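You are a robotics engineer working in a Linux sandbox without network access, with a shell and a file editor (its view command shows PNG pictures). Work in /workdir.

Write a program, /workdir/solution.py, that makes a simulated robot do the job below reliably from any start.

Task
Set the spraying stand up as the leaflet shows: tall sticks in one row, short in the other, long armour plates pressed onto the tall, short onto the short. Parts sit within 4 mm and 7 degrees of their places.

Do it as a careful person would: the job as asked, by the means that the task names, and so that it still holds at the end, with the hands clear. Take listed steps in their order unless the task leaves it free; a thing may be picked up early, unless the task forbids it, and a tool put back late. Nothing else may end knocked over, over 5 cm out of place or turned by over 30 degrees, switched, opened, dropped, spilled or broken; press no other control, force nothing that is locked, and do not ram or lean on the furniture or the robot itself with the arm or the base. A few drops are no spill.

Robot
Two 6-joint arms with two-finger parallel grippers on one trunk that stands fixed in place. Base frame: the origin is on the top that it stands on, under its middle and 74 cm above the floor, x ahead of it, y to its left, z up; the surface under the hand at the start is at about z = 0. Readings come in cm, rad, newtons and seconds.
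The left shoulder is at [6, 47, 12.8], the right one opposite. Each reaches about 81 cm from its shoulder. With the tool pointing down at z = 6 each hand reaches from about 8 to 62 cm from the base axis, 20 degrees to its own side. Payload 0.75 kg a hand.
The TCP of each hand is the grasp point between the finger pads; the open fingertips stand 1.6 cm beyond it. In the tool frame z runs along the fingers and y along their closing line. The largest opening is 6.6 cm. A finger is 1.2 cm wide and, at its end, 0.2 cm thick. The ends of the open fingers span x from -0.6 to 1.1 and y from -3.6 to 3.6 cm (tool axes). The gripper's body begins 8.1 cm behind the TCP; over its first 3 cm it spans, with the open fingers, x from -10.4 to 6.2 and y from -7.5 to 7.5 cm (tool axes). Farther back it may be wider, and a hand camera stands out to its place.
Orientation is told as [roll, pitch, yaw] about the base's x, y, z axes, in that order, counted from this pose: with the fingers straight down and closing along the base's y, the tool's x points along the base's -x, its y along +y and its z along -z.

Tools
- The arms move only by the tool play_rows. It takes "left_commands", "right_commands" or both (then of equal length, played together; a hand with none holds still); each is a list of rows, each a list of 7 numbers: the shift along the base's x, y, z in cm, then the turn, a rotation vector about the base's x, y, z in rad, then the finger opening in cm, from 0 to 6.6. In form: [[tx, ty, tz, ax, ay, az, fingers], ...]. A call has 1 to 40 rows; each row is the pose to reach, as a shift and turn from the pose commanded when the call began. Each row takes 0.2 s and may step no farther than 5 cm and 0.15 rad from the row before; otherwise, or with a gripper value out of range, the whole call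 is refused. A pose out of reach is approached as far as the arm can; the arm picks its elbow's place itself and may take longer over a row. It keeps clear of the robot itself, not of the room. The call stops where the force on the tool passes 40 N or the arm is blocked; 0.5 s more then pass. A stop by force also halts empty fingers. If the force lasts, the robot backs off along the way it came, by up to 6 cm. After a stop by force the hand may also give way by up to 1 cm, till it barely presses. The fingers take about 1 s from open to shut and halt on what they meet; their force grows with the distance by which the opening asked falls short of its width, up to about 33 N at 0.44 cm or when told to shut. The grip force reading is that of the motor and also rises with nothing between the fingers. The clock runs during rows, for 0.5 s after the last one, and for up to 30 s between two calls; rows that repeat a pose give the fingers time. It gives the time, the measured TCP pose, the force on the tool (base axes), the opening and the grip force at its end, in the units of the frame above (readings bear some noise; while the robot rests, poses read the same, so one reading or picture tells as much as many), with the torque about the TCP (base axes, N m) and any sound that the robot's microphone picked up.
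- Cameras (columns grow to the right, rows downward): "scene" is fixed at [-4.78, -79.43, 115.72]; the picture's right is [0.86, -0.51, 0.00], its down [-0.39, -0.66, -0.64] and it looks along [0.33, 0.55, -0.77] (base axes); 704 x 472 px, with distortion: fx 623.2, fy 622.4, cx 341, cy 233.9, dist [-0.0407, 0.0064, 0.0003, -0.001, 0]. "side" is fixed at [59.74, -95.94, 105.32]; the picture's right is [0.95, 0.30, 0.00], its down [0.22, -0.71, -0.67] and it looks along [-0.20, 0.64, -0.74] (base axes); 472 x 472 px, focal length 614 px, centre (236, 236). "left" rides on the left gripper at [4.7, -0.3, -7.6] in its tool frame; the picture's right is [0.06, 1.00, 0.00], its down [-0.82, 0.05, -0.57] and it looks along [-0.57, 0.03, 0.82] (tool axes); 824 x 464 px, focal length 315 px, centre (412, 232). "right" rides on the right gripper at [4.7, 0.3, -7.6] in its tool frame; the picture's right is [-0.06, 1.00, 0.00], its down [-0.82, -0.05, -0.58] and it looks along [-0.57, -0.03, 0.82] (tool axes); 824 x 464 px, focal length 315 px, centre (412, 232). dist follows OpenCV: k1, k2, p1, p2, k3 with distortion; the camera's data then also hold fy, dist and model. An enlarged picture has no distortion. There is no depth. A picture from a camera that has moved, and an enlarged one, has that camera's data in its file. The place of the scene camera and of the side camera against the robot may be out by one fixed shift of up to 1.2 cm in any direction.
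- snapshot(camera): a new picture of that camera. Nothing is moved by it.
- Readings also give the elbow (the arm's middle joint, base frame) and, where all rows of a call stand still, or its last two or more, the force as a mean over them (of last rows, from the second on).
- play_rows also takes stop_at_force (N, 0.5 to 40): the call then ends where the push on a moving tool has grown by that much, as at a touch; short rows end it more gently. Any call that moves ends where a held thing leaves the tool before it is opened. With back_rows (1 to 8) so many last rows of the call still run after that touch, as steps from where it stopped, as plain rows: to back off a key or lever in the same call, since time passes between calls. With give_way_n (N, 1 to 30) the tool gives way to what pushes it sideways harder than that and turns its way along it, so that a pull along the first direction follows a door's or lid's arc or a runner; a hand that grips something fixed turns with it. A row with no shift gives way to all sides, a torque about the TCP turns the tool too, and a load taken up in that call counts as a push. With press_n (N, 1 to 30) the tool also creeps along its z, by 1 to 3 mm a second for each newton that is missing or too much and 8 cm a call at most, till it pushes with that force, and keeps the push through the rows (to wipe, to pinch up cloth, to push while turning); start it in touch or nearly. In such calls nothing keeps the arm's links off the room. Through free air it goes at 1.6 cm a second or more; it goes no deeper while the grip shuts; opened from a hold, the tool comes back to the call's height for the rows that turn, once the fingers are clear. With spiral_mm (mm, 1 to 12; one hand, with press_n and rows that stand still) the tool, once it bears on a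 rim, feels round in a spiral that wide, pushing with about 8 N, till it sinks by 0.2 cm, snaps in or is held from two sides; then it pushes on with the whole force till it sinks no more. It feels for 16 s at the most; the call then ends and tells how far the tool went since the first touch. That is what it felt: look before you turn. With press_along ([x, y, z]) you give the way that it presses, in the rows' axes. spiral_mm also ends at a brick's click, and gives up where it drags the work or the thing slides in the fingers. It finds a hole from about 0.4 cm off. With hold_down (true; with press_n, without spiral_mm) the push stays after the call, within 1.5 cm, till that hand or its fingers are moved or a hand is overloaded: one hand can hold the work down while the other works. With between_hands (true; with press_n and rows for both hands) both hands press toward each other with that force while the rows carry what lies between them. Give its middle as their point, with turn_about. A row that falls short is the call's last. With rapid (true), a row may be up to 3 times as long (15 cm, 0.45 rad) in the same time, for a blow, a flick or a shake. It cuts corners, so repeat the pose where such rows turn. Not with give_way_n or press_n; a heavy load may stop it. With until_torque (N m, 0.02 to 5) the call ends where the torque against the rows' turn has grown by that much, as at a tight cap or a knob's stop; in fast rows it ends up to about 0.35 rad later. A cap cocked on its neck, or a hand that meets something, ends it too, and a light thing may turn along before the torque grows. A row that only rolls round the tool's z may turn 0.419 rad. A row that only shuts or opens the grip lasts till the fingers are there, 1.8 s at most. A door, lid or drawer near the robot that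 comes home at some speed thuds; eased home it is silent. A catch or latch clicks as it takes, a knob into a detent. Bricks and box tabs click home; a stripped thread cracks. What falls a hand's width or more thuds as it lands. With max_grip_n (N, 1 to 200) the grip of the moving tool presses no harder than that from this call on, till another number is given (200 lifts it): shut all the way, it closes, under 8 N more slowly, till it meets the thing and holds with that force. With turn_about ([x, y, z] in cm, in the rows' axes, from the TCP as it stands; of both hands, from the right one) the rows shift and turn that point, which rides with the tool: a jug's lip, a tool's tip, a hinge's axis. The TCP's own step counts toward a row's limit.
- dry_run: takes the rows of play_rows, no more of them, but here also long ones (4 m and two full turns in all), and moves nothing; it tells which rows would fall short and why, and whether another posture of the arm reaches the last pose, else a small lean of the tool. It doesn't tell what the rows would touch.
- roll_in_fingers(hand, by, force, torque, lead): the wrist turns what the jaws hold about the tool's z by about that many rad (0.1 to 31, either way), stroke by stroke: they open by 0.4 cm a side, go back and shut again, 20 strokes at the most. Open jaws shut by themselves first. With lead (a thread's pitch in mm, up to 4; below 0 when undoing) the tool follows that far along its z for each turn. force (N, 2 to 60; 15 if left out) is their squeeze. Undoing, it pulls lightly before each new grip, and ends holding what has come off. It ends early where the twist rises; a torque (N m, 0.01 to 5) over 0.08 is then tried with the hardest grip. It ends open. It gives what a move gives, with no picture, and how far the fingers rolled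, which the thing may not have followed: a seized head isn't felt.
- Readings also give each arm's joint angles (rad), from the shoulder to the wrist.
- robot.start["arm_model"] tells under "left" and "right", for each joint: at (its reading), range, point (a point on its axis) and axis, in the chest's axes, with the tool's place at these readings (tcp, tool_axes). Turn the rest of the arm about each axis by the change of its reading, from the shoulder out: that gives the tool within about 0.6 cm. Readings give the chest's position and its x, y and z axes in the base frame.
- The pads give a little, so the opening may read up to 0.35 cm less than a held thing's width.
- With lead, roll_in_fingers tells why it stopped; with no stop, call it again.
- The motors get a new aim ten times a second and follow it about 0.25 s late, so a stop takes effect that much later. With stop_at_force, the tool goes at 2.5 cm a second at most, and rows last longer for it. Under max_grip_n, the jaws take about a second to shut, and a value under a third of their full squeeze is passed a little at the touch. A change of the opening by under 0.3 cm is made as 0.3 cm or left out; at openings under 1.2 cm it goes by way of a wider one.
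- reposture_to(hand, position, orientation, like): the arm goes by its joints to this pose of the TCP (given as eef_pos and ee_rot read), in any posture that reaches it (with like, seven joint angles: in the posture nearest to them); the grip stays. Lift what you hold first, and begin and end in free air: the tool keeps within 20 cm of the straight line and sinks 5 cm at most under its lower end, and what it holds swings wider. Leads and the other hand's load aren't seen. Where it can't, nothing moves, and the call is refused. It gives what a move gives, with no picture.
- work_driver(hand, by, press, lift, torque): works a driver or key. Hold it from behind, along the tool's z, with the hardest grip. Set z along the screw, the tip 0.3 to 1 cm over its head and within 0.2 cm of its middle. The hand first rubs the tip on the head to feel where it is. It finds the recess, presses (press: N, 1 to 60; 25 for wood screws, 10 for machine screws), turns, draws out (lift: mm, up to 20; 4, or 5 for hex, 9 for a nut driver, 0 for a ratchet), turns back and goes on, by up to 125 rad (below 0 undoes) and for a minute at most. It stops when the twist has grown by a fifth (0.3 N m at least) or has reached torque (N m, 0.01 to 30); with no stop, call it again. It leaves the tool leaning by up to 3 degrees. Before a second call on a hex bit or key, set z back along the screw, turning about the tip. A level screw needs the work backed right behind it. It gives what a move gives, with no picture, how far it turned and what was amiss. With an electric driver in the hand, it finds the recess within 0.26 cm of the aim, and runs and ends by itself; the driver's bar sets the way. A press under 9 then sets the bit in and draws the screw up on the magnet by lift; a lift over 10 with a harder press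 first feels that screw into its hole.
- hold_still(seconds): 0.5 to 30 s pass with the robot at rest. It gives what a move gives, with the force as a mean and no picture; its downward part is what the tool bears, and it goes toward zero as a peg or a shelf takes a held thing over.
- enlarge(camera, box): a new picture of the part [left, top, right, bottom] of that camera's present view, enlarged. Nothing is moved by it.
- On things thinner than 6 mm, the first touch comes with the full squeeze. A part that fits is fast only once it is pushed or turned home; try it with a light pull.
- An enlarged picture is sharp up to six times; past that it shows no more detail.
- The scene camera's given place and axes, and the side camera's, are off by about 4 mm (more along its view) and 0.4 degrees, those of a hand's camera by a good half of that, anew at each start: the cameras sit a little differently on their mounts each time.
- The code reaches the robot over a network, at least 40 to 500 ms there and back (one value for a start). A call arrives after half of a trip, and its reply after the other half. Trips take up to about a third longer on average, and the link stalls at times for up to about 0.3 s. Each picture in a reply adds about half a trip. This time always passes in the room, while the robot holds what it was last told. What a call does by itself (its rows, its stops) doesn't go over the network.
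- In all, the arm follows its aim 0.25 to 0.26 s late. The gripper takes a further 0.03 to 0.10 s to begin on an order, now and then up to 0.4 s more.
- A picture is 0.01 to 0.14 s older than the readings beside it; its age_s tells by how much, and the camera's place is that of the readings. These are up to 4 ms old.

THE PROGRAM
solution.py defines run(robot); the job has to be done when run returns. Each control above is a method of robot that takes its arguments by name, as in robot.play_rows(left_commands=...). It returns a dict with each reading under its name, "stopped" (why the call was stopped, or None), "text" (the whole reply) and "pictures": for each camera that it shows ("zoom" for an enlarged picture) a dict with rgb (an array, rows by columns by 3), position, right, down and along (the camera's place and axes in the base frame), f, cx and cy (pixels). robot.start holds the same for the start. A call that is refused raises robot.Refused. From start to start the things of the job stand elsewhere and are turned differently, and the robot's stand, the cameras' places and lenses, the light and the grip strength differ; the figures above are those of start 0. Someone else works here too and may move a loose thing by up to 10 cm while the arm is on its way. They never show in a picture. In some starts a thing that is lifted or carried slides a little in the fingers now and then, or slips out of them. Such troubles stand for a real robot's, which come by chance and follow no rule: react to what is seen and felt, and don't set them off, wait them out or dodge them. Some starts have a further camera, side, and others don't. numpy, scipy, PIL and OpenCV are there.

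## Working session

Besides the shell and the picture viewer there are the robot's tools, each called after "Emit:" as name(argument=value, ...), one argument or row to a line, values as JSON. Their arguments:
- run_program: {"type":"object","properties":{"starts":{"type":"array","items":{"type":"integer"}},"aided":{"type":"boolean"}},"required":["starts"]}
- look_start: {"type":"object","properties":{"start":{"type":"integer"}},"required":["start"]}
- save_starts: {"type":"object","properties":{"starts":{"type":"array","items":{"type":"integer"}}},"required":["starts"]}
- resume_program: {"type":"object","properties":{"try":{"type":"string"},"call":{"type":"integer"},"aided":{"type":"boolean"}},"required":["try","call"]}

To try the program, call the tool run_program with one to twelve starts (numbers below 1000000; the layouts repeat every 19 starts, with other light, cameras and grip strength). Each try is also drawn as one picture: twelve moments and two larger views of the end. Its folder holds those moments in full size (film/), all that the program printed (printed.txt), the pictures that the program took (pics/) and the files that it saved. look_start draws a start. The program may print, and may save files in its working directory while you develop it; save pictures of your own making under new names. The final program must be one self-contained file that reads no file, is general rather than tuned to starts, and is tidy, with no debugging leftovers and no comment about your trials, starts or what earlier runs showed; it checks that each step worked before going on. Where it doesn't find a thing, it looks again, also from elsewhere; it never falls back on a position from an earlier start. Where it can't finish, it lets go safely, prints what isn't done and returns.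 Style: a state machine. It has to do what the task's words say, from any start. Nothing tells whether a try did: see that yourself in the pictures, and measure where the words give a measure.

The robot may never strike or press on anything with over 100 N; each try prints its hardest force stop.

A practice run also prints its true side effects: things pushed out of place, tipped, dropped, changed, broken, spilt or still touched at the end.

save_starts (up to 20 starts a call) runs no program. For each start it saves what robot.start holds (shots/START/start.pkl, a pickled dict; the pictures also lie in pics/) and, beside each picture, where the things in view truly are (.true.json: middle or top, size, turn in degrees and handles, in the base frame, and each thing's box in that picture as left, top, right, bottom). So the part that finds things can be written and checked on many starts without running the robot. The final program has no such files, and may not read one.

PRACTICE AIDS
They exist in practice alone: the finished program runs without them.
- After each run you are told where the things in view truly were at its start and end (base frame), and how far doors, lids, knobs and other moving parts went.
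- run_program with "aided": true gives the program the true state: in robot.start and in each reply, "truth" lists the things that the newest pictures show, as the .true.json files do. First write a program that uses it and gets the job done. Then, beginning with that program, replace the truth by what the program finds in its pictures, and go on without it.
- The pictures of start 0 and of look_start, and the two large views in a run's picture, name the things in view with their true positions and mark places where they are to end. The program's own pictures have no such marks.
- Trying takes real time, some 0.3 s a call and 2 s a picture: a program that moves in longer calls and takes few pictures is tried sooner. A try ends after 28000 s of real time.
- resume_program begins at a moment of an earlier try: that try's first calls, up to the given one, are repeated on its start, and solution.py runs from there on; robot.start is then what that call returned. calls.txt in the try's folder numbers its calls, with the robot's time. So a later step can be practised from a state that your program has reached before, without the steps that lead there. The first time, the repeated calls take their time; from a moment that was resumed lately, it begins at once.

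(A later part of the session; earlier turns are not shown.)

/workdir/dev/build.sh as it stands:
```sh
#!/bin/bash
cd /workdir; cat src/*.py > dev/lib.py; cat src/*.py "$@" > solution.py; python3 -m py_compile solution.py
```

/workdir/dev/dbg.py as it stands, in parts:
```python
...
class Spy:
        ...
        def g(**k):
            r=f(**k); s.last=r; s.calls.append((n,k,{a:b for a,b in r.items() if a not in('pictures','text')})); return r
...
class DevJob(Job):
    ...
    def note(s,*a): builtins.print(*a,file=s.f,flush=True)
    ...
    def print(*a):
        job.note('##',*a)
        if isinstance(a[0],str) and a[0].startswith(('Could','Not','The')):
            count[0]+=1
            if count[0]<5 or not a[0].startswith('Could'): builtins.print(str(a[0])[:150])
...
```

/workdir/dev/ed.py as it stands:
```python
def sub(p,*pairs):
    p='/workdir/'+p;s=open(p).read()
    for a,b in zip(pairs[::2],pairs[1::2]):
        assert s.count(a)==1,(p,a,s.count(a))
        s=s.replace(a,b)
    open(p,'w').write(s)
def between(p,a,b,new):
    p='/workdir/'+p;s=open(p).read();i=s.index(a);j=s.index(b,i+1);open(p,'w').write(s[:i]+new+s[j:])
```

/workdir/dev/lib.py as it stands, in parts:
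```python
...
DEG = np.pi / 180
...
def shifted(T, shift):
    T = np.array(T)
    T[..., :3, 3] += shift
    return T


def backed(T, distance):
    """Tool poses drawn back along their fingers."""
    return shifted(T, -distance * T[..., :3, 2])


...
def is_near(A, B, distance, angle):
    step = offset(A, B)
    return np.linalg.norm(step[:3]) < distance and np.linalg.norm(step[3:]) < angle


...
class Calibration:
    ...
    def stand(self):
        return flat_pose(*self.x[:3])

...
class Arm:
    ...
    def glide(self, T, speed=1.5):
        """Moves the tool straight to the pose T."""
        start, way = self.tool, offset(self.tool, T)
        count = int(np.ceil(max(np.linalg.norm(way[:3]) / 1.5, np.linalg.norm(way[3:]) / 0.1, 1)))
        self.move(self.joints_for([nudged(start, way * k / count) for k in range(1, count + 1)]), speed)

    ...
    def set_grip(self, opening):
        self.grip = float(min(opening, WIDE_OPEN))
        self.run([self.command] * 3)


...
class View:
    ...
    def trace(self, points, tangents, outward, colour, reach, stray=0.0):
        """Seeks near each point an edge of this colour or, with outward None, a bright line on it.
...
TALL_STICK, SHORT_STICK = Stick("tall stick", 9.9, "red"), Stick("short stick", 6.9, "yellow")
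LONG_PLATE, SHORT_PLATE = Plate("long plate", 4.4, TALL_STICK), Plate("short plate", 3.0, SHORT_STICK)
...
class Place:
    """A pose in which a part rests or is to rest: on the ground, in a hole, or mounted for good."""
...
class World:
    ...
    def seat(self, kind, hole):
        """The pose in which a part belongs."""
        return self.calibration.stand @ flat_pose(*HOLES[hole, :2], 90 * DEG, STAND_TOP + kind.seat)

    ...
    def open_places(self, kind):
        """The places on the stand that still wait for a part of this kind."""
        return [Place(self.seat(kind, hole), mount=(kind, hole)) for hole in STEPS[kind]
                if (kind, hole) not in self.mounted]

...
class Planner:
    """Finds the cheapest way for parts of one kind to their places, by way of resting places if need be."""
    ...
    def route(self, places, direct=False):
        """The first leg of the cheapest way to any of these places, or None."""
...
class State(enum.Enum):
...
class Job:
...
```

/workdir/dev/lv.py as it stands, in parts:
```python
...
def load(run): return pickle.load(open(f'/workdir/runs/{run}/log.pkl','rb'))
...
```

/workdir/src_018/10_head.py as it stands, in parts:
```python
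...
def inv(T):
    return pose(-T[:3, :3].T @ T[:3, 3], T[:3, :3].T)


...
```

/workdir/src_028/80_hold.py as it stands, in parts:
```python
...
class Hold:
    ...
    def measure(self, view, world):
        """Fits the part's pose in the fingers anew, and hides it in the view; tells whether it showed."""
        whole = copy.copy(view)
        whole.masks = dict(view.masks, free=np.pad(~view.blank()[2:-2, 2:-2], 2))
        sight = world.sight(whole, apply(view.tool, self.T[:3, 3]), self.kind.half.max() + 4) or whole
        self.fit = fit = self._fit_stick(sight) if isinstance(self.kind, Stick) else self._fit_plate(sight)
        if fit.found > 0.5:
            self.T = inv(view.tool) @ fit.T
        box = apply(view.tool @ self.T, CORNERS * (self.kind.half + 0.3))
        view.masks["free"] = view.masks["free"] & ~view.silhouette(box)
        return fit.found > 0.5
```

View /workdir/v/z.png

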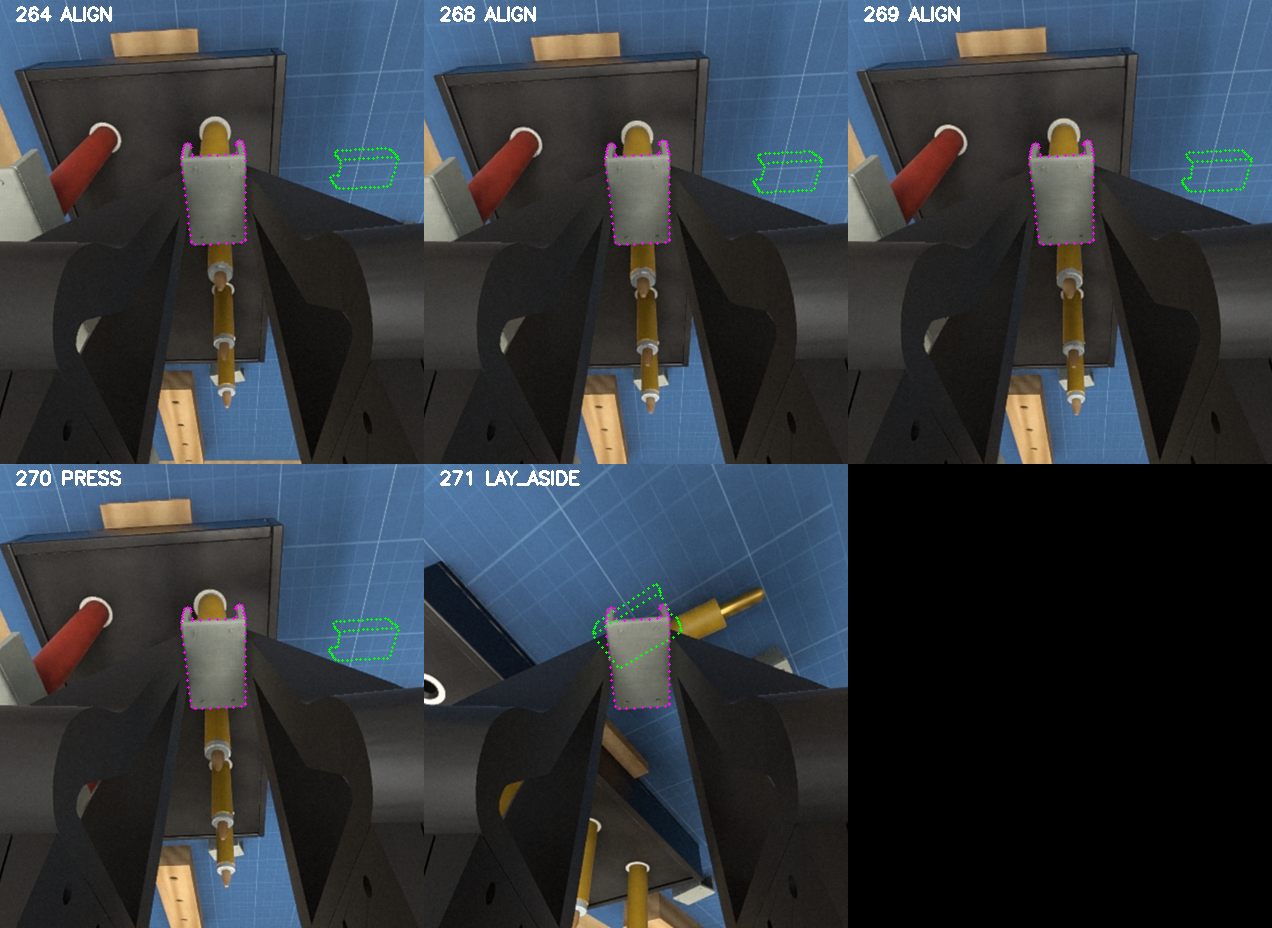

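```bash
cd /workdir/dev; cat > p39.py <<'E'
from ed import *
sub('src/80_hold.py','''        if fit.found > 0.5:
            self.T = inv(view.tool) @ fit.T
''','''        stick_stays = isinstance(self.kind, Stick) and is_near(view.tool @ self.T, fit.T, 0.15, 2 * DEG)
        shown = fit.found > (0.25 if stick_stays else 0.5)
        if shown:
            self.T = inv(view.tool) @ fit.T
''','''        return fit.found > 0.5
''','''        return shown
''')
E
python3 p39.py
cat > fault2.py <<'E'
class FaultJob(DevJob):
    """Practice only: pulls a bare short stick out and lets it fall on the stand, unknown to the program."""
    def __init__(s,robot):
        super().__init__(robot)
        s.g=np.random.default_rng(int(abs(robot.start['left_eef_pos'][0])*1000+abs(robot.start['right_eef_pos'][1])*100))
        s.after=int(s.g.integers(0,4));s.phase=0
    def step(s,state):
        w=s.world
        if s.phase==0 and state is State.CHOOSE and not w.open_places(SHORT_STICK) and 4-len(w.open_places(SHORT_PLATE))>=s.after:
            bare=[h for h in range(4,8) if (SHORT_PLATE,h) not in w.mounted]
            s.phase=2
            if bare:
                s.mount=(SHORT_STICK,int(s.g.choice(bare)));s.victim=w.mounted.pop(s.mount);w.loose.append(s.victim);s.phase=1
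                leg=Planner(w,SHORT_STICK,[s.victim]).route([Place(w.seat(*s.mount),mount=s.mount)],direct=True)
                if leg: s.leg=leg;return State.APPROACH
                s.phase=2;w.loose.remove(s.victim);w.mounted[s.mount]=s.victim
        if s.phase==1 and state is State.CARRY and s.hold:
            s.phase=2;a=s.arm
            d=w.calibration.stand[:3,:3]@np.array([s.g.uniform(1.0,2.6),s.g.uniform(-1.5,1.5),-1.0])
            builtins.print('drop hole',s.mount[1],'after',s.after);s.note('## DROP')
            a.glide(shifted(a.tool,d),speed=1.0);a.set_grip(3.0);s.hold=s.leg=None
            s.victim.T=w.seat(*s.mount);w.mounted[s.mount]=s.victim
            a.glide(backed(a.tool,5));s.robot.hold_still(seconds=1)
            return State.CHOOSE
        return super().step(state)
DevJob=FaultJob
Job.MAX_TROUBLES=20
E
./build.sh dev/dbg.py dev/fault2.py
```

```text
(no output)
```

```bash
cd /workdir/dev; sed -i 's/s.g.uniform(1.0,2.6)/s.g.uniform(1.0,2.0)/' fault2.py; ./build.sh dev/dbg.py dev/fault2.py; cp -r ../src ../src_029
```

```text
(no output)
```

Emit:
run_program(
  starts=[64,65,66,67,68,69,70,71,72,73,74,75],
  aided=true,
)

```text
start 64: the program ran to its end; ended at 4097 s after 1698 calls; force stops 0; side effects: none; picture: runs/029_start64/film.png
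truly, at the start (base frame, cm): tall painting stick middle [44.0, 19.0, 6.1], turned -90.0 degrees; tall painting stick middle [44.0, 24.0, 6.1], turned -90.0 degrees; tall painting stick middle [44.0, 29.0, 6.1], turned -90.0 degrees; tall painting stick middle [44.0, 34.0, 6.1], turned -90.0 degrees; short painting stick middle [44.0, -19.0, 4.6], turned -90.0 degrees; short painting stick middle [44.0, -24.0, 4.6], turned -90.0 degrees; short painting stick middle [44.0, -29.0, 4.6], turned -90.0 degrees; short painting stick middle [44.0, -34.0, 4.6], turned -90.0 degrees; long bent armour plate middle [38.9, 16.5, 1.5], turned 111.0 degrees; long bent armour plate middle [52.7, 27.8, 0.9], turned -116.0 degrees; long bent armour plate middle [28.1, -9.2, 1.5], turned -151.0 degrees; long bent armour plate middle [21.8, 16.7, 1.5], turned 123.0 degrees; short bent armour plate middle [31.7, -0.6, 1.5], turned -16.0 degrees; short bent armour plate middle [42.8, -40.7, 1.2], turned -117.0 degrees; short bent armour plate middle [24.9, -1.0, 1.5], turned -122.0 degrees; short bent armour plate middle [30.0, -23.4, 1.5], turned -44.0 degrees
truly, at the end (base frame, cm): tall painting stick middle [44.3, -8.0, 6.5], turned 64.0 degrees; tall painting stick middle [44.2, 2.7, 6.5], turned -113.0 degrees; tall painting stick middle [44.2, -2.7, 6.5], turned -125.0 degrees; short painting stick middle [38.7, 8.1, 5.0], turned -37.0 degrees; short painting stick middle [38.9, -8.1, 5.0], turned -108.0 degrees; short painting stick middle [24.4, -5.2, 1.4], turned -150.0 degrees; short painting stick middle [38.8, 2.7, 5.0], turned -119.0 degrees; long bent armour plate middle [44.2, 2.7, 11.2], turned 92.0 degrees; long bent armour plate middle [44.1, 8.1, 11.2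], turned -90.0 degrees; long bent armour plate middle [44.2, -2.7, 11.2], turned -89.0 degrees; long bent armour plate middle [44.3, -8.0, 11.2], turned 89.0 degrees; short bent armour plate middle [31.7, -0.6, 1.5], turned -16.0 degrees; short bent armour plate middle [42.8, -40.8, 1.2], turned -117.0 degrees; short bent armour plate middle [38.9, -8.1, 8.2], turned -88.0 degrees; short bent armour plate middle [30.0, -23.4, 1.5], turned -44.0 degrees; duster middle [23.1, -66.2, 1.6], its own corners [[17.3, -72.6, 0.1], [13.3, -65.4, 0.3], [31.7, -64.4, 0.1], [29.7, -73.1, 0.1]], 27% lying open
drop hole 5 after 0
Could not close the fingers on the part: the short stick is not where it was
Could not close the fingers on the part: the short stick is not where it was
Could not close the fingers on the part: the short stick is not where it was
Could not close the fingers on the part: the short stick is not where it was
Not done: short stick 2, short plate 2, short plate 3, short plate 4
real 4797 cpu 938 troubles 4

start 65: the program ran to its end; ended at 1022 s after 662 calls; force stops 0; side effects: none; picture: runs/029_start65/film.png
truly, at the start (base frame, cm): tall painting stick middle [44.0, 14.0, 6.1], turned -90.0 degrees; tall painting stick middle [44.0, 19.0, 6.1], turned -90.0 degrees; tall painting stick middle [44.0, 24.0, 6.1], turned -90.0 degrees; tall painting stick middle [44.0, 29.0, 6.1], turned -90.0 degrees; short painting stick middle [44.0, -24.0, 4.6], turned -90.0 degrees; short painting stick middle [44.0, -29.0, 4.6], turned -90.0 degrees; short painting stick middle [44.0, -34.0, 4.6], turned -90.0 degrees; short painting stick middle [44.0, -39.0, 4.6], turned -90.0 degrees; long bent armour plate middle [48.5,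 16.5, 1.5], turned -170.0 degrees; long bent armour plate middle [40.4, 34.9, 1.5], turned -123.0 degrees; long bent armour plate middle [24.4, -2.3, 1.5], turned -36.0 degrees; long bent armour plate middle [26.7, 8.0, 1.5], turned 126.0 degrees; short bent armour plate middle [31.3, 1.0, 1.5], turned -11.0 degrees; short bent armour plate middle [37.1, -31.7, 1.5], turned -120.0 degrees; short bent armour plate middle [25.4, -12.4, 1.5], turned -105.0 degrees; short bent armour plate middle [29.3, -36.2, 1.5], turned -48.0 degrees
truly, at the end (base frame, cm): tall painting stick middle [44.2, -13.2, 6.5], turned -164.0 degrees; tall painting stick middle [44.2, -7.8, 6.5], turned -166.0 degrees; tall painting stick middle [44.1, 3.0, 6.5], turned -107.0 degrees; tall painting stick middle [44.1, -2.4, 6.5], turned -102.0 degrees; short painting stick middle [38.8, -2.4, 5.0], turned -97.0 degrees; short painting stick middle [38.8, 3.0, 5.0], turned -39.0 degrees; short painting stick middle [38.7, -13.2, 5.0], turned 156.0 degrees; short painting stick middle [38.8, -7.8, 5.0], turned -127.0 degrees; long bent armour plate middle [44.2, -7.8, 11.2], turned 90.0 degrees; long bent armour plate middle [44.2, -13.2, 11.2], turned 90.0 degrees; long bent armour plate middle [44.1, 3.0, 11.2], turned -90.0 degrees; long bent armour plate middle [44.1, -2.4, 11.2], turned 89.0 degrees; short bent armour plate middle [38.8, 3.0, 8.2], turned -89.0 degrees; short bent armour plate middle [38.8, -7.8, 8.2], turned -89.0 degrees; short bent armour plate middle [38.8, -2.4, 8.2], turned -89.0 degrees; short bent armour plate middle [38.7, -13.2, 8.2], turned 90.0 degrees
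drop hole 4 after 2
Could not press a plate onto its stick: the short plate does not go onto its pin
The stand is set up.
real 1760 cpu 97 troubles 1

start 66: the program ran to its end; ended at 690 s after 353 calls; force stops 0; side effects: none; picture: runs/029_start66/film.png
truly, at the start (base frame, cm): tall painting stick middle [39.0, 19.0, 6.1], turned -90.0 degrees; tall painting stick middle [39.0, 24.0, 6.1], turned -90.0 degrees; tall painting stick middle [39.0, 29.0, 6.1], turned -90.0 degrees; tall painting stick middle [39.0, 34.0, 6.1], turned -90.0 degrees; short painting stick middle [39.0, -19.0, 4.6], turned -90.0 degrees; short painting stick middle [39.0, -24.0, 4.6], turned -90.0 degrees; short painting stick middle [39.0, -29.0, 4.6], turned -90.0 degrees; short painting stick middle [39.0, -34.0, 4.6], turned -90.0 degrees; long bent armour plate middle [35.1, 18.8, 1.5], turned -111.0 degrees; long bent armour plate middle [30.2, 31.9, 1.5], turned 99.0 degrees; long bent armour plate middle [23.8, -8.5, 1.5], turned -18.0 degrees; long bent armour plate middle [23.3, 4.7, 1.5], turned 25.0 degrees; short bent armour plate middle [47.0, -1.7, 0.9], turned -51.0 degrees; short bent armour plate middle [44.2, -41.5, 0.7], turned 7.0 degrees; short bent armour plate middle [21.5, -21.3, 1.5], turned -46.0 degrees; short bent armour plate middle [13.7, -30.7, 0.9], turned 88.0 degrees
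truly, at the end (base frame, cm): tall painting stick middle [39.3, -2.7, 6.5], turned 25.0 degrees; tall painting stick middle [49.1, -0.6, 0.6], turned 3.0 degrees; tall painting stick middle [39.3, 2.7, 6.5], turned -92.0 degrees; tall painting stick middle [39.3, 8.1, 6.5], turned -147.0 degrees; short painting stick middle [39.0, -19.0, 4.6], turned -90.0 degrees; short painting stick middle [39.0, -24.0, 4.6], turned -90.0 degrees; short painting stick middle [39.0, -29.0, 4.6], turned -90.0 degrees; short painting stick middle [39.0, -34.0, 4.6], turned -90.0 degrees; long bent armour plate middle [35.1, 18.8, 1.5], turned -111.0 degrees; long bent armour plate middle [30.2, 31.9, 1.5], turned 99.0 degrees; long bent armour plate middle [23.8, -8.5, 1.5], turned -18.0 degrees; long bent armour plate middle [23.3, 4.7, 1.5], turned 25.0 degrees; short bent armour plate middle [19.5, -2.5, 1.7], turned -59.0 degrees; short bent armour plate middle [44.2, -41.5, 0.7], turned 7.0 degrees; short bent armour plate middle [21.5, -21.3, 1.5], turned -46.0 degrees; short bent armour plate middle [13.7, -30.7, 0.9], turned 88.0 degrees
Could not decide which part goes where next: no tall stick is in sight and in reach
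Could not decide which part goes where next: no tall stick is in sight and in reach
Could not decide which part goes where next: no tall stick is in sight and in reach
Could not decide which part goes where next: no tall stick is in sight and in reach
Not done: tall stick 1, long plate 1, long plate 2, long plate 3, long plate 4, short stick 1, short stick 2, short stick 3, short stick 4, short plat
real 1044 cpu 104 troubles 24

start 67: the program ran to its end; ended at 3247 s after 1588 calls; force stops 0; side effects: none; picture: runs/029_start67/film.png
truly, at the start (base frame, cm): tall painting stick middle [44.0, 19.0, 6.1], turned -90.0 degrees; tall painting stick middle [44.0, 24.0, 6.1], turned -90.0 degrees; tall painting stick middle [44.0, 29.0, 6.1], turned -90.0 degrees; tall painting stick middle [44.0, 34.0, 6.1], turned -90.0 degrees; short painting stick middle [44.0, -19.0, 4.6], turned -90.0 degrees; short painting stick middle [44.0, -24.0, 4.6], turned -90.0 degrees; short painting stick middle [44.0, -29.0, 4.6], turned -90.0 degrees; short painting stick middle [44.0, -34.0, 4.6], turned -90.0 degrees; long bent armour plate middle [38.9, 18.4, 1.5], turned 8.0 degrees; long bent armour plate middle [52.1, 38.3, 1.0], turned 120.0 degrees; long bent armour plate middle [23.5, 34.3, 1.5], turned 123.0 degrees; long bent armour plate middle [26.0, -2.2, 1.5], turned 62.0 degrees; short bent armour plate middle [35.6, -20.1, 1.5], turned 171.0 degrees; short bent armour plate middle [33.7, -34.8, 1.5], turned -155.0 degrees; short bent armour plate middle [24.1, -20.1, 1.5], turned 17.0 degrees; short bent armour plate middle [27.5, -34.1, 1.5], turned 45.0 degrees
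truly, at the end (base frame, cm): tall painting stick middle [44.1, -8.1, 6.5], turned 129.0 degrees; tall painting stick middle [44.1, 8.1, 6.5], turned -93.0 degrees; tall painting stick middle [40.4, -0.1, 3.9], turned -1.0 degrees; tall painting stick middle [44.2, -2.7, 6.5], turned -113.0 degrees; short painting stick middle [38.8, -8.1, 5.0], turned 23.0 degrees; short painting stick middle [38.7, 8.1, 5.0], turned -80.0 degrees; short painting stick middle [38.7, -2.8, 5.0], turned -134.0 degrees; short painting stick middle [36.9, 5.6, 3.8], turned -168.0 degrees; long bent armour plate middle [44.1, -8.1, 11.2], turned -129.0 degrees; long bent armour plate middle [44.1, 8.1, 11.2], turned 64.0 degrees; long bent armour plate middle [40.5, 4.6, 4.1], turned -2.0 degrees; long bent armour plate middle [44.2, -2.7, 11.2], turned 97.0 degrees; short bent armour plate middle [38.7, 8.1, 8.2], turned -92.0 degrees; short bent armour plate middle [30.7, -0.1, 1.5], turned -59.0 degrees; short bent armour plate middle [27.3, -29.6, 1.5], turned -14.0 degrees; short bent armour plate middle [27.5, -34.1, 1.5], turned 45.0 degrees
Could not close the fingers on the part: the short stick is not where it was
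Could not close the fingers on the part: the short stick is not where it was
Could not line the part up just above its place: the short stick does not show in the fingers
Could not line the part up just above its place: the short stick does not show in the fingers
Not done: short stick 3, short plate 1, short plate 2, short plate 3
real 4552 cpu 668 troubles 21

start 68: the program ran to its end; ended at 3480 s after 1839 calls; force stops 0; side effects: none; picture: runs/029_start68/film.png
truly, at the start (base frame, cm): tall painting stick middle [44.0, 19.0, 6.1], turned -90.0 degrees; tall painting stick middle [44.0, 24.0, 6.1], turned -90.0 degrees; tall painting stick middle [44.0, 29.0, 6.1], turned -90.0 degrees; tall painting stick middle [44.0, 34.0, 6.1], turned -90.0 degrees; short painting stick middle [44.0, -19.0, 4.6], turned -90.0 degrees; short painting stick middle [44.0, -24.0, 4.6], turned -90.0 degrees; short painting stick middle [44.0, -29.0, 4.6], turned -90.0 degrees; short painting stick middle [44.0, -34.0, 4.6], turned -90.0 degrees; long bent armour plate middle [38.9, 16.7, 1.5], turned 84.0 degrees; long bent armour plate middle [51.8, 37.8, 1.2], turned 149.0 degrees; long bent armour plate middle [19.1, -1.1, 1.2], turned -6.0 degrees; long bent armour plate middle [23.1, 23.8, 1.5], turned -173.0 degrees; short bent armour plate middle [43.6, -14.0, 1.5], turned 171.0 degrees; short bent armour plate middle [43.7, -38.4, 1.5], turned -47.0 degrees; short bent armour plate middle [19.2, -7.3, 0.9], turned 74.0 degrees; short bent armour plate middle [24.3, -31.3, 1.5], turned -177.0 degrees
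truly, at the end (base frame, cm): tall painting stick middle [44.3, -8.0, 6.5], turned -170.0 degrees; tall painting stick middle [44.2, 8.1, 6.5], turned -127.0 degrees; tall painting stick middle [44.2, 2.7, 6.5], turned -69.0 degrees; tall painting stick middle [44.2, -2.7, 6.5], turned -146.0 degrees; short painting stick middle [38.8, 8.1, 5.0], turned 159.0 degrees; short painting stick middle [38.8, -2.7, 5.0], turned 144.0 degrees; short painting stick middle [38.8, 2.7, 5.0], turned -114.0 degrees; short painting stick middle [24.6, -12.4, 1.4], turned -1.0 degrees; long bent armour plate middle [44.2, 8.1, 11.2], turned -116.0 degrees; long bent armour plate middle [44.3, -8.0, 11.2], turned 96.0 degrees; long bent armour plate middle [44.2, -2.7, 11.2], turned -100.0 degrees; long bent armour plate middle [44.2, 2.7, 11.2], turned -80.0 degrees; short bent armour plate middle [38.8, 2.7, 8.2], turned 91.0 degrees; short bent armour plate middle [38.8, -2.7, 8.2], turned -90.0 degrees; short bent armour plate middle [27.4, -0.2, 1.5], turned -180.0 degrees; short bent armour plate middle [38.8, 8.1, 8.2], turned -90.0 degrees
Could not close the fingers on the part: the fingers do not get down to the short stick
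Could not close the fingers on the part: the short stick is not where it was
Could not close the fingers on the part: the short plate is not where it was
drop hole 4 after 3
Could not press a plate onto its stick: the short plate does not go onto its pin
Not done: short stick 1, short plate 1
real 4610 cpu 754 troubles 6

start 69: the program ran to its end; ended at 1442 s after 753 calls; force stops 1, the hardest at 40 N; side effects: none; picture: runs/029_start69/film.png
truly, at the start (base frame, cm): tall painting stick middle [39.0, 19.0, 6.1], turned -90.0 degrees; tall painting stick middle [39.0, 24.0, 6.1], turned -90.0 degrees; tall painting stick middle [39.0, 29.0, 6.1], turned -90.0 degrees; tall painting stick middle [39.0, 34.0, 6.1], turned -90.0 degrees; short painting stick middle [39.0, -19.0, 4.6], turned -90.0 degrees; short painting stick middle [39.0, -24.0, 4.6], turned -90.0 degrees; short painting stick middle [39.0, -29.0, 4.6], turned -90.0 degrees; short painting stick middle [39.0, -34.0, 4.6], turned -90.0 degrees; long bent armour plate middle [33.8, 15.4, 1.5], turned 25.0 degrees; long bent armour plate middle [46.6, 41.2, 0.7], turned -90.0 degrees; long bent armour plate middle [14.5, -3.3, 1.2], turned 44.0 degrees; long bent armour plate middle [8.5, 14.0, 0.7], turned -43.0 degrees; short bent armour plate middle [44.2, -18.7, 1.5], turned 24.0 degrees; short bent armour plate middle [35.1, -29.5, 1.5], turned -151.0 degrees; short bent armour plate middle [20.1, -9.8, 1.5], turned 131.0 degrees; short bent armour plate middle [18.8, -33.8, 1.5], turned 110.0 degrees
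truly, at the end (base frame, cm): tall painting stick middle [39.2, -8.2, 6.5], turned -166.0 degrees; tall painting stick middle [39.2, 8.0, 6.5], turned -105.0 degrees; tall painting stick middle [39.3, 2.6, 6.5], turned -90.0 degrees; tall painting stick middle [39.2, -2.8, 6.5], turned -136.0 degrees; short painting stick middle [33.8, 8.0, 5.0], turned -134.0 degrees; short painting stick middle [33.9, -8.2, 5.0], turned -97.0 degrees; short painting stick middle [33.8, -2.8, 5.0], turned -125.0 degrees; short painting stick middle [33.8, 2.6, 5.0], turned -111.0 degrees; long bent armour plate middle [39.2, 8.0, 11.2], turned 89.0 degrees; long bent armour plate middle [39.3, 2.6, 11.2], turned 90.0 degrees; long bent armour plate middle [39.2, -2.8, 11.2], turned -92.0 degrees; long bent armour plate middle [39.2, -8.2, 11.2], turned -91.0 degrees; short bent armour plate middle [33.9, -8.2, 8.2], turned -91.0 degrees; short bent armour plate middle [33.8, -2.8, 8.2], turned -90.0 degrees; short bent armour plate middle [33.8, 2.6, 8.2], turned 91.0 degrees; short bent armour plate middle [33.8, 8.0, 8.2], turned -89.0 degrees
drop hole 5 after 2
Could not close the fingers on the part: the fingers do not get down to the short stick
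Could not close the fingers on the part: the right arm was stopped: stopped in row 3 (right hand): the force on the tool passed its limit at 40 N (the
Could not close the fingers on the part: the left arm was stopped: stopped in row 4 (left hand): the held thing left the tool; the commanded pose is n
Could not close the fingers on the part: the fingers do not get down to the short stick
The stand is set up.
real 2457 cpu 147 troubles 4

start 70: the program ran to its end; ended at 6187 s after 2197 calls; force stops 1, the hardest at 40 N; side effects: none; picture: runs/029_start70/film.png
truly, at the start (base frame, cm): tall painting stick middle [39.0, 19.0, 6.1], turned -90.0 degrees; tall painting stick middle [39.0, 24.0, 6.1], turned -90.0 degrees; tall painting stick middle [39.0, 29.0, 6.1], turned -90.0 degrees; tall painting stick middle [39.0, 34.0, 6.1], turned -90.0 degrees; short painting stick middle [39.0, -19.0, 4.6], turned -90.0 degrees; short painting stick middle [39.0, -24.0, 4.6], turned -90.0 degrees; short painting stick middle [39.0, -29.0, 4.6], turned -90.0 degrees; short painting stick middle [39.0, -34.0, 4.6], turned -90.0 degrees; long bent armour plate middle [27.9, 10.2, 1.5], turned -90.0 degrees; long bent armour plate middle [28.8, 39.3, 1.5], turned 61.0 degrees; long bent armour plate middle [18.5, 19.4, 1.5], turned 12.0 degrees; long bent armour plate middle [19.4, 3.2, 1.5], turned 47.0 degrees; short bent armour plate middle [43.4, -14.7, 1.5], turned -16.0 degrees; short bent armour plate middle [37.0, -39.1, 1.5], turned -68.0 degrees; short bent armour plate middle [23.6, -7.4, 1.5], turned -124.0 degrees; short bent armour plate middle [15.9, -29.8, 1.5], turned 150.0 degrees
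truly, at the end (base frame, cm): tall painting stick middle [39.2, 7.8, 6.5], turned -114.0 degrees; tall painting stick middle [39.2, 2.4, 6.5], turned -94.0 degrees; tall painting stick middle [39.3, -3.0, 6.5], turned 42.0 degrees; tall painting stick middle [47.2, -8.6, 0.6], turned 178.0 degrees; short painting stick middle [33.8, 7.7, 5.0], turned 42.0 degrees; short painting stick middle [33.9, -3.1, 5.0], turned -105.0 degrees; short painting stick middle [33.9, 2.4, 5.0], turned -141.0 degrees; short painting stick middle [38.3, 5.2, 3.8], turned 127.0 degrees; long bent armour plate middle [39.2, 7.8, 11.2], turned -99.0 degrees; long bent armour plate middle [40.1, -8.7, 3.9], turned 96.0 degrees; long bent armour plate middle [39.3, -3.0, 11.2], turned 95.0 degrees; long bent armour plate middle [39.2, 2.4, 11.2], turned 84.0 degrees; short bent armour plate middle [43.4, -14.9, 1.5], turned -16.0 degrees; short bent armour plate middle [37.0, -39.3, 1.5], turned -68.0 degrees; short bent armour plate middle [23.6, -7.6, 1.5], turned -124.0 degrees; short bent armour plate middle [15.9, -30.0, 1.5], turned 150.0 degrees
Could not press a plate onto its stick: the long plate does not go onto its pin
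Could not let go and draw back: the right arm was stopped: stopped in row 3 (right hand): the force on the tool passed its limit at 40 N (the readings
Could not line the part up just above its place: the short stick does not show in the fingers
Could not line the part up just above its place: the short stick does not show in the fingers
Not done: long plate 1, short stick 1, short plate 1, short plate 2, short plate 3, short plate 4
real 7732 cpu 1473 troubles 13

start 71: the program ran to its end; ended at 1660 s after 781 calls; force stops 0; side effects: none; picture: runs/029_start71/film.png
truly, at the start (base frame, cm): tall painting stick middle [44.0, 19.0, 6.1], turned -90.0 degrees; tall painting stick middle [44.0, 24.0, 6.1], turned -90.0 degrees; tall painting stick middle [44.0, 29.0, 6.1], turned -90.0 degrees; tall painting stick middle [44.0, 34.0, 6.1], turned -90.0 degrees; short painting stick middle [44.0, -19.0, 4.6], turned -90.0 degrees; short painting stick middle [44.0, -24.0, 4.6], turned -90.0 degrees; short painting stick middle [44.0, -29.0, 4.6], turned -90.0 degrees; short painting stick middle [44.0, -34.0, 4.6], turned -90.0 degrees; long bent armour plate middle [49.6, 12.0, 1.5], turned 90.0 degrees; long bent armour plate middle [37.4, 39.1, 1.5], turned -25.0 degrees; long bent armour plate middle [23.0, -9.2, 1.5], turned 20.0 degrees; long bent armour plate middle [27.6, 30.4, 1.5], turned 125.0 degrees; short bent armour plate middle [43.5, -14.8, 1.5], turned 19.0 degrees; short bent armour plate middle [39.3, -39.3, 1.5], turned -106.0 degrees; short bent armour plate middle [21.1, -2.0, 1.5], turned 168.0 degrees; short bent armour plate middle [14.7, -22.1, 0.7], turned 167.0 degrees
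truly, at the end (base frame, cm): tall painting stick middle [44.1, -8.1, 6.5], turned 180.0 degrees; tall painting stick middle [44.1, 2.7, 6.5], turned -99.0 degrees; tall painting stick middle [44.1, -2.7, 6.5], turned -123.0 degrees; short painting stick middle [38.8, 8.1, 5.0], turned -136.0 degrees; short painting stick middle [38.8, 2.8, 5.0], turned -113.0 degrees; short painting stick middle [38.7, -2.7, 5.0], turned -87.0 degrees; short painting stick middle [38.7, -8.1, 5.0], turned -35.0 degrees; long bent armour plate middle [44.2, 8.1, 11.2], turned 89.0 degrees; long bent armour plate middle [44.1, -8.1, 11.2], turned -90.0 degrees; long bent armour plate middle [44.1, -2.7, 11.2], turned -90.0 degrees; long bent armour plate middle [44.1, 2.7, 11.2], turned -89.0 degrees; short bent armour plate middle [38.7, -8.1, 8.2], turned 89.0 degrees; short bent armour plate middle [38.8, 8.1, 8.2], turned -90.0 degrees; short bent armour plate middle [38.8, 2.8, 8.2], turned 91.0 degrees; short bent armour plate middle [38.7, -2.7, 8.2], turned -91.0 degrees; duster middle [23.1, -66.2, 1.6], its own corners [[17.3, -72.6, 0.1], [13.3, -65.4, 0.3], [31.8, -64.3, 0.1], [29.7, -73.1, 0.1]], 27% lying open
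drop hole 4 after 3
The stand is set up.
real 2616 cpu 168 troubles 0

start 72: the program ran to its end; ended at 777 s after 395 calls; force stops 0; side effects: none; picture: runs/029_start72/film.png
truly, at the start (base frame, cm): tall painting stick middle [44.0, 14.0, 6.1], turned -90.0 degrees; tall painting stick middle [44.0, 19.0, 6.1], turned -90.0 degrees; tall painting stick middle [44.0, 24.0, 6.1], turned -90.0 degrees; tall painting stick middle [44.0, 29.0, 6.1], turned -90.0 degrees; short painting stick middle [44.0, -24.0, 4.6], turned -90.0 degrees; short painting stick middle [44.0, -29.0, 4.6], turned -90.0 degrees; short painting stick middle [44.0, -34.0, 4.6], turned -90.0 degrees; short painting stick middle [44.0, -39.0, 4.6], turned -90.0 degrees; long bent armour plate middle [50.2, 14.8, 1.5], turned 157.0 degrees; long bent armour plate middle [48.8, 23.2, 1.5], turned 69.0 degrees; long bent armour plate middle [27.3, -16.2, 1.5], turned -99.0 degrees; long bent armour plate middle [14.9, 11.4, 0.7], turned 29.0 degrees; short bent armour plate middle [32.2, -19.4, 1.5], turned 68.0 degrees; short bent armour plate middle [40.8, -29.5, 1.5], turned -111.0 degrees; short bent armour plate middle [14.3, -4.5, 0.7], turned -17.0 degrees; short bent armour plate middle [17.1, -30.2, 0.7], turned 35.0 degrees
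truly, at the end (base frame, cm): tall painting stick middle [52.4, -3.4, 0.6], turned 3.0 degrees; tall painting stick middle [44.2, -7.8, 6.5], turned 130.0 degrees; tall painting stick middle [44.2, -2.3, 6.5], turned -165.0 degrees; tall painting stick middle [44.3, 3.1, 6.5], turned 62.0 degrees; short painting stick middle [44.0, -24.0, 4.6], turned -90.0 degrees; short painting stick middle [44.0, -29.0, 4.6], turned -90.0 degrees; short painting stick middle [44.0, -34.0, 4.6], turned -90.0 degrees; short painting stick middle [44.0, -39.0, 4.6], turned -90.0 degrees; long bent armour plate middle [44.3, 3.1, 11.2], turned 90.0 degrees; long bent armour plate middle [48.8, 23.2, 1.5], turned 69.0 degrees; long bent armour plate middle [44.2, -7.8, 11.2], turned 89.0 degrees; long bent armour plate middle [14.9, 11.4, 0.7], turned 29.0 degrees; short bent armour plate middle [32.2, -19.4, 1.5], turned 68.0 degrees; short bent armour plate middle [40.8, -29.5, 1.5], turned -111.0 degrees; short bent armour plate middle [14.3, -4.5, 0.7], turned -17.0 degrees; short bent armour plate middle [17.1, -30.2, 0.7], turned 35.0 degrees
Could not decide which part goes where next: no tall stick is in sight and in reach
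Could not press a plate onto its stick: the long plate does not go onto its pin
Could not press a plate onto its stick: the long plate does not go onto its pin
Could not decide which part goes where next: no tall stick is in sight and in reach
Not done: tall stick 1, long plate 1, long plate 3, short stick 1, short stick 2, short stick 3, short stick 4, short plate 1, short plate 2, short pl
real 1237 cpu 85 troubles 26

start 73: the program ran to its end; ended at 632 s after 333 calls; force stops 0; side effects: none; picture: runs/029_start73/film.png
truly, at the start (base frame, cm): tall painting stick middle [44.0, 14.0, 6.1], turned -90.0 degrees; tall painting stick middle [44.0, 19.0, 6.1], turned -90.0 degrees; tall painting stick middle [44.0, 24.0, 6.1], turned -90.0 degrees; tall painting stick middle [44.0, 29.0, 6.1], turned -90.0 degrees; short painting stick middle [44.0, -24.0, 4.6], turned -90.0 degrees; short painting stick middle [44.0, -29.0, 4.6], turned -90.0 degrees; short painting stick middle [44.0, -34.0, 4.6], turned -90.0 degrees; short painting stick middle [44.0, -39.0, 4.6], turned -90.0 degrees; long bent armour plate middle [31.2, -2.1, 1.5], turned 13.0 degrees; long bent armour plate middle [30.1, 32.7, 1.5], turned 161.0 degrees; long bent armour plate middle [18.1, -14.3, 0.7], turned 177.0 degrees; long bent armour plate middle [27.2, -7.0, 1.5], turned -142.0 degrees; short bent armour plate middle [32.6, -16.5, 1.5], turned 142.0 degrees; short bent armour plate middle [50.4, -42.9, 1.5], turned -17.0 degrees; short bent armour plate middle [21.1, -0.9, 1.5], turned -41.0 degrees; short bent armour plate middle [20.0, -34.3, 1.3], turned -54.0 degrees
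truly, at the end (base frame, cm): tall painting stick middle [44.2, -7.8, 6.5], turned 132.0 degrees; tall painting stick middle [51.5, -3.9, 0.6], turned -4.0 degrees; tall painting stick middle [44.2, 3.0, 6.5], turned -107.0 degrees; tall painting stick middle [44.2, -2.4, 6.5], turned 106.0 degrees; short painting stick middle [44.0, -24.0, 4.6], turned -90.0 degrees; short painting stick middle [44.0, -29.0, 4.6], turned -90.0 degrees; short painting stick middle [44.0, -34.0, 4.6], turned -90.0 degrees; short painting stick middle [44.0, -39.0, 4.6], turned -90.0 degrees; long bent armour plate middle [44.2, 3.0, 11.2], turned -90.0 degrees; long bent armour plate middle [30.1, 32.7, 1.5], turned 161.0 degrees; long bent armour plate middle [27.5, 2.5, 1.5], turned -180.0 degrees; long bent armour plate middle [44.2, -2.4, 11.2], turned -91.0 degrees; short bent armour plate middle [32.6, -16.5, 1.5], turned 142.0 degrees; short bent armour plate middle [50.4, -42.9, 1.5], turned -17.0 degrees; short bent armour plate middle [21.1, -0.9, 1.5], turned -41.0 degrees; short bent armour plate middle [20.0, -34.3, 1.3], turned -55.0 degrees
Could not press a plate onto its stick: the long plate does not go onto its pin
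Could not press a plate onto its stick: the long plate does not go onto its pin
Could not decide which part goes where next: no tall stick is in sight and in reach
Could not decide which part goes where next: no tall stick is in sight and in reach
Not done: tall stick 1, long plate 1, long plate 2, short stick 1, short stick 2, short stick 3, short stick 4, short plate 1, short plate 2, short pl
real 1134 cpu 61 troubles 26

start 74: the program ran to its end; ended at 329 s after 184 calls; force stops 0; side effects: none; picture: runs/029_start74/film.png
truly, at the start (base frame, cm): tall painting stick middle [44.0, 9.0, 6.1], turned -90.0 degrees; tall painting stick middle [44.0, 14.0, 6.1], turned -90.0 degrees; tall painting stick middle [44.0, 19.0, 6.1], turned -90.0 degrees; tall painting stick middle [44.0, 24.0, 6.1], turned -90.0 degrees; short painting stick middle [44.0, -29.0, 4.6], turned -90.0 degrees; short painting stick middle [44.0, -34.0, 4.6], turned -90.0 degrees; short painting stick middle [44.0, -39.0, 4.6], turned -90.0 degrees; short painting stick middle [44.0, -44.0, 4.6], turned -90.0 degrees; long bent armour plate middle [35.1, 10.7, 1.5], turned 46.0 degrees; long bent armour plate middle [39.8, 20.8, 1.5], turned 168.0 degrees; long bent armour plate middle [24.7, -1.9, 1.5], turned -89.0 degrees; long bent armour plate middle [30.0, -12.5, 1.5], turned 22.0 degrees; short bent armour plate middle [47.7, -26.6, 1.5], turned 128.0 degrees; short bent armour plate middle [35.3, -47.0, 1.5], turned 169.0 degrees; short bent armour plate middle [19.5, -16.3, 1.1], turned -171.0 degrees; short bent armour plate middle [23.6, -40.6, 1.5], turned 172.0 degrees
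truly, at the end (base frame, cm): tall painting stick middle [44.2, -1.9, 6.5], turned 32.0 degrees; tall painting stick middle [44.2, -12.7, 6.5], turned 5.0 degrees; tall painting stick middle [52.4, -4.9, 0.6], turned 177.0 degrees; tall painting stick middle [44.2, -7.3, 6.5], turned -104.0 degrees; short painting stick middle [44.0, -29.0, 4.6], turned -90.0 degrees; short painting stick middle [44.0, -34.0, 4.6], turned -90.0 degrees; short painting stick middle [44.0, -39.0, 4.6], turned -90.0 degrees; short painting stick middle [44.0, -44.0, 4.6], turned -90.0 degrees; long bent armour plate middle [35.1, 10.7, 1.5], turned 46.0 degrees; long bent armour plate middle [39.8, 20.8, 1.5], turned 168.0 degrees; long bent armour plate middle [24.7, -1.9, 1.5], turned -89.0 degrees; long bent armour plate middle [30.0, -12.5, 1.5], turned 22.0 degrees; short bent armour plate middle [47.7, -26.6, 1.5], turned 128.0 degrees; short bent armour plate middle [35.3, -47.0, 1.5], turned 169.0 degrees; short bent armour plate middle [19.4, -16.3, 1.1], turned -171.0 degrees; short bent armour plate middle [23.6, -40.6, 1.5], turned 172.0 degrees
Could not decide which part goes where next: no tall stick is in sight and in reach
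Could not decide which part goes where next: no tall stick is in sight and in reach
Could not decide which part goes where next: no tall stick is in sight and in reach
Could not decide which part goes where next: no tall stick is in sight and in reach
Not done: tall stick 1, long plate 1, long plate 2, long plate 3, long plate 4, short stick 1, short stick 2, short stick 3, short stick 4, short plat
real 609 cpu 65 troubles 24

start 75: the program ran to its end; ended at 4067 s after 1732 calls; force stops 0; side effects: none; picture: runs/029_start75/film.png
truly, at the start (base frame, cm): tall painting stick middle [44.0, 19.0, 6.1], turned -90.0 degrees; tall painting stick middle [44.0, 24.0, 6.1], turned -90.0 degrees; tall painting stick middle [44.0, 29.0, 6.1], turned -90.0 degrees; tall painting stick middle [44.0, 34.0, 6.1], turned -90.0 degrees; short painting stick middle [44.0, -19.0, 4.6], turned -90.0 degrees; short painting stick middle [44.0, -24.0, 4.6], turned -90.0 degrees; short painting stick middle [44.0, -29.0, 4.6], turned -90.0 degrees; short painting stick middle [44.0, -34.0, 4.6], turned -90.0 degrees; long bent armour plate middle [31.5, 20.9, 1.5], turned -11.0 degrees; long bent armour plate middle [40.1, 25.7, 1.5], turned -93.0 degrees; long bent armour plate middle [14.6, -4.9, 0.7], turned 108.0 degrees; long bent armour plate middle [13.3, 5.8, 0.7], turned 149.0 degrees; short bent armour plate middle [38.7, 15.9, 1.5], turned 17.0 degrees; short bent armour plate middle [32.9, -30.7, 1.5], turned 11.0 degrees; short bent armour plate middle [25.5, -0.5, 1.5], turned 59.0 degrees; short bent armour plate middle [19.9, -27.7, 1.3], turned 147.0 degrees
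truly, at the end (base frame, cm): tall painting stick middle [44.1, -8.1, 6.5], turned 175.0 degrees; tall painting stick middle [44.1, 8.1, 6.5], turned -109.0 degrees; tall painting stick middle [44.1, -2.7, 6.5], turned -128.0 degrees; tall painting stick middle [44.2, 2.7, 6.5], turned -111.0 degrees; short painting stick middle [38.8, 2.7, 5.0], turned -13.0 degrees; short painting stick middle [41.4, -2.7, 3.8], turned -60.0 degrees; short painting stick middle [38.7, -2.7, 5.0], turned -68.0 degrees; short painting stick middle [45.6, 0.6, 3.9], turned -83.0 degrees; long bent armour plate middle [44.1, -8.1, 11.2], turned -90.0 degrees; long bent armour plate middle [44.1, 8.1, 11.2], turned -93.0 degrees; long bent armour plate middle [44.2, 2.7, 11.2], turned 101.0 degrees; long bent armour plate middle [44.1, -2.7, 11.2], turned 96.0 degrees; short bent armour plate middle [38.7, 15.9, 1.5], turned 17.0 degrees; short bent armour plate middle [32.9, -30.7, 1.5], turned 11.0 degrees; short bent armour plate middle [23.2, -3.0, 1.5], turned 140.0 degrees; duster middle [23.1, -66.2, 1.6], its own corners [[17.3, -72.6, 0.1], [13.3, -65.4, 0.3], [31.8, -64.3, 0.1], [29.7, -73.1, 0.1]], 27% lying open
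Could not decide which part goes where next: no short stick is in sight and in reach
Could not decide which part goes where next: no short stick is in sight and in reach
Could not close the fingers on the part: the fingers do not get down to the short stick
Not done: short stick 1, short stick 4, short plate 1, short plate 2, short plate 3, short plate 4
real 5662 cpu 1040 troubles 13
```

```bash
cd /workdir/dev; cat > n3.py <<'E'
from lv import *
import glob,re
# first moments at which a stick is seen tilted / lying
for d in sorted(glob.glob(f'/workdir/runs/{sys.argv[1]}_start*')):
    C=pickle.load(open(d+'/calls.pkl','rb'));tr=[l for l in open(d+'/trace.txt')]
    st=[]
    for l in tr:
        m=re.match(r'(\w+)>(\w+) call (\d+)-(\d+)',l)
        if m: st.append((int(m[3]),int(m[4]),m[1]))
    def state(i): return next((s+f'+{i-a}/{b-a}' for a,b,s in st if a<=i<b),'?')
    print(d.split('/')[-1]);prev=0;n=0
    for i,(f,k,r) in enumerate(C):
        ly=[t for t in r.get('truth') or [] if 'stick' in t['name'] and t['tilt']>30]
        if len(ly)>prev and n<3: print('   ',i,state(i),[(t['name'][0],t['centre'],t['tilt']) for t in ly],r.get('heard',''));n+=1
        prev=max(prev,len(ly))
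E
python3 n3.py 029
```

```text
029_start64
    175 PRESS+1/15 [('t', [53.0, 5.5, 0.6], 90)] 
029_start65
    512 ? [('s', [37.6, -15.4, 3.9], 87)] 
029_start66
    144 RELEASE+0/2 [('t', [43.1, -4.1, 4.4], 86)] 
    145 RELEASE+1/2 [('t', [47.4, -2.0, 0.6], 90), ('t', [49.1, -0.6, 0.6], 90), ('t', [47.6, 6.2, 0.6], 90)] thud
029_start67
    365 RELEASE+1/2 [('s', [29.5, -1.7, 1.4], 90)] 
    443 RELEASE+1/2 [('s', [29.4, -1.7, 1.4], 90), ('s', [42.7, -1.9, 3.8], 90)] 
    1115 CARRY+1/4 [('t', [40.9, -1.2, 3.9], 88), ('s', [42.8, -7.1, 3.8], 90), ('s', [22.5, 19.7, 26.1], 109)] 
029_start68
    377 RELEASE+0/2 [('s', [39.7, -4.6, 5.7], 38)] 
    407 RELEASE+1/2 [('s', [37.5, 20.9, 1.4], 90), ('s', [42.2, 6.4, 3.8], 90), ('s', [42.0, -7.5, 3.8], 90)] 
029_start69
    457 ? [('s', [37.9, -1.1, 3.8], 90)] 
029_start70
    84 RELEASE+0/2 [('t', [45.4, -7.3, 2.1], 111)] 
    426 RELEASE+0/1 [('t', [47.2, -8.6, 0.6], 90), ('s', [38.3, 5.8, 3.8], 90)] 
029_start71
    343 RELEASE+1/2 [('s', [37.8, 6.2, 3.8], 90)] 
029_start72
    100 RELEASE+0/2 [('t', [40.5, 1.6, 3.9], 91)] 
    101 RELEASE+1/2 [('t', [52.4, -10.1, 0.6], 90), ('t', [40.5, 1.4, 3.8], 90)] 
029_start73
    164 PRESS+4/22 [('t', [39.8, -14.8, 3.9], 88), ('t', [51.5, -3.9, 0.6], 90)] thud
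029_start74
    106 RELEASE+1/2 [('t', [49.2, -1.2, 3.1], 124)] 
    108 APPROACH+0/2 [('t', [39.1, -12.9, 3.8], 90), ('t', [52.4, -4.9, 0.6], 90)] 
029_start75
    390 RELEASE+1/2 [('s', [26.8, -6.8, 1.4], 90)] 
    417 RELEASE+0/2 [('s', [41.5, -2.7, 3.8], 90), ('s', [22.3, -6.3, 1.4], 90)] 
```

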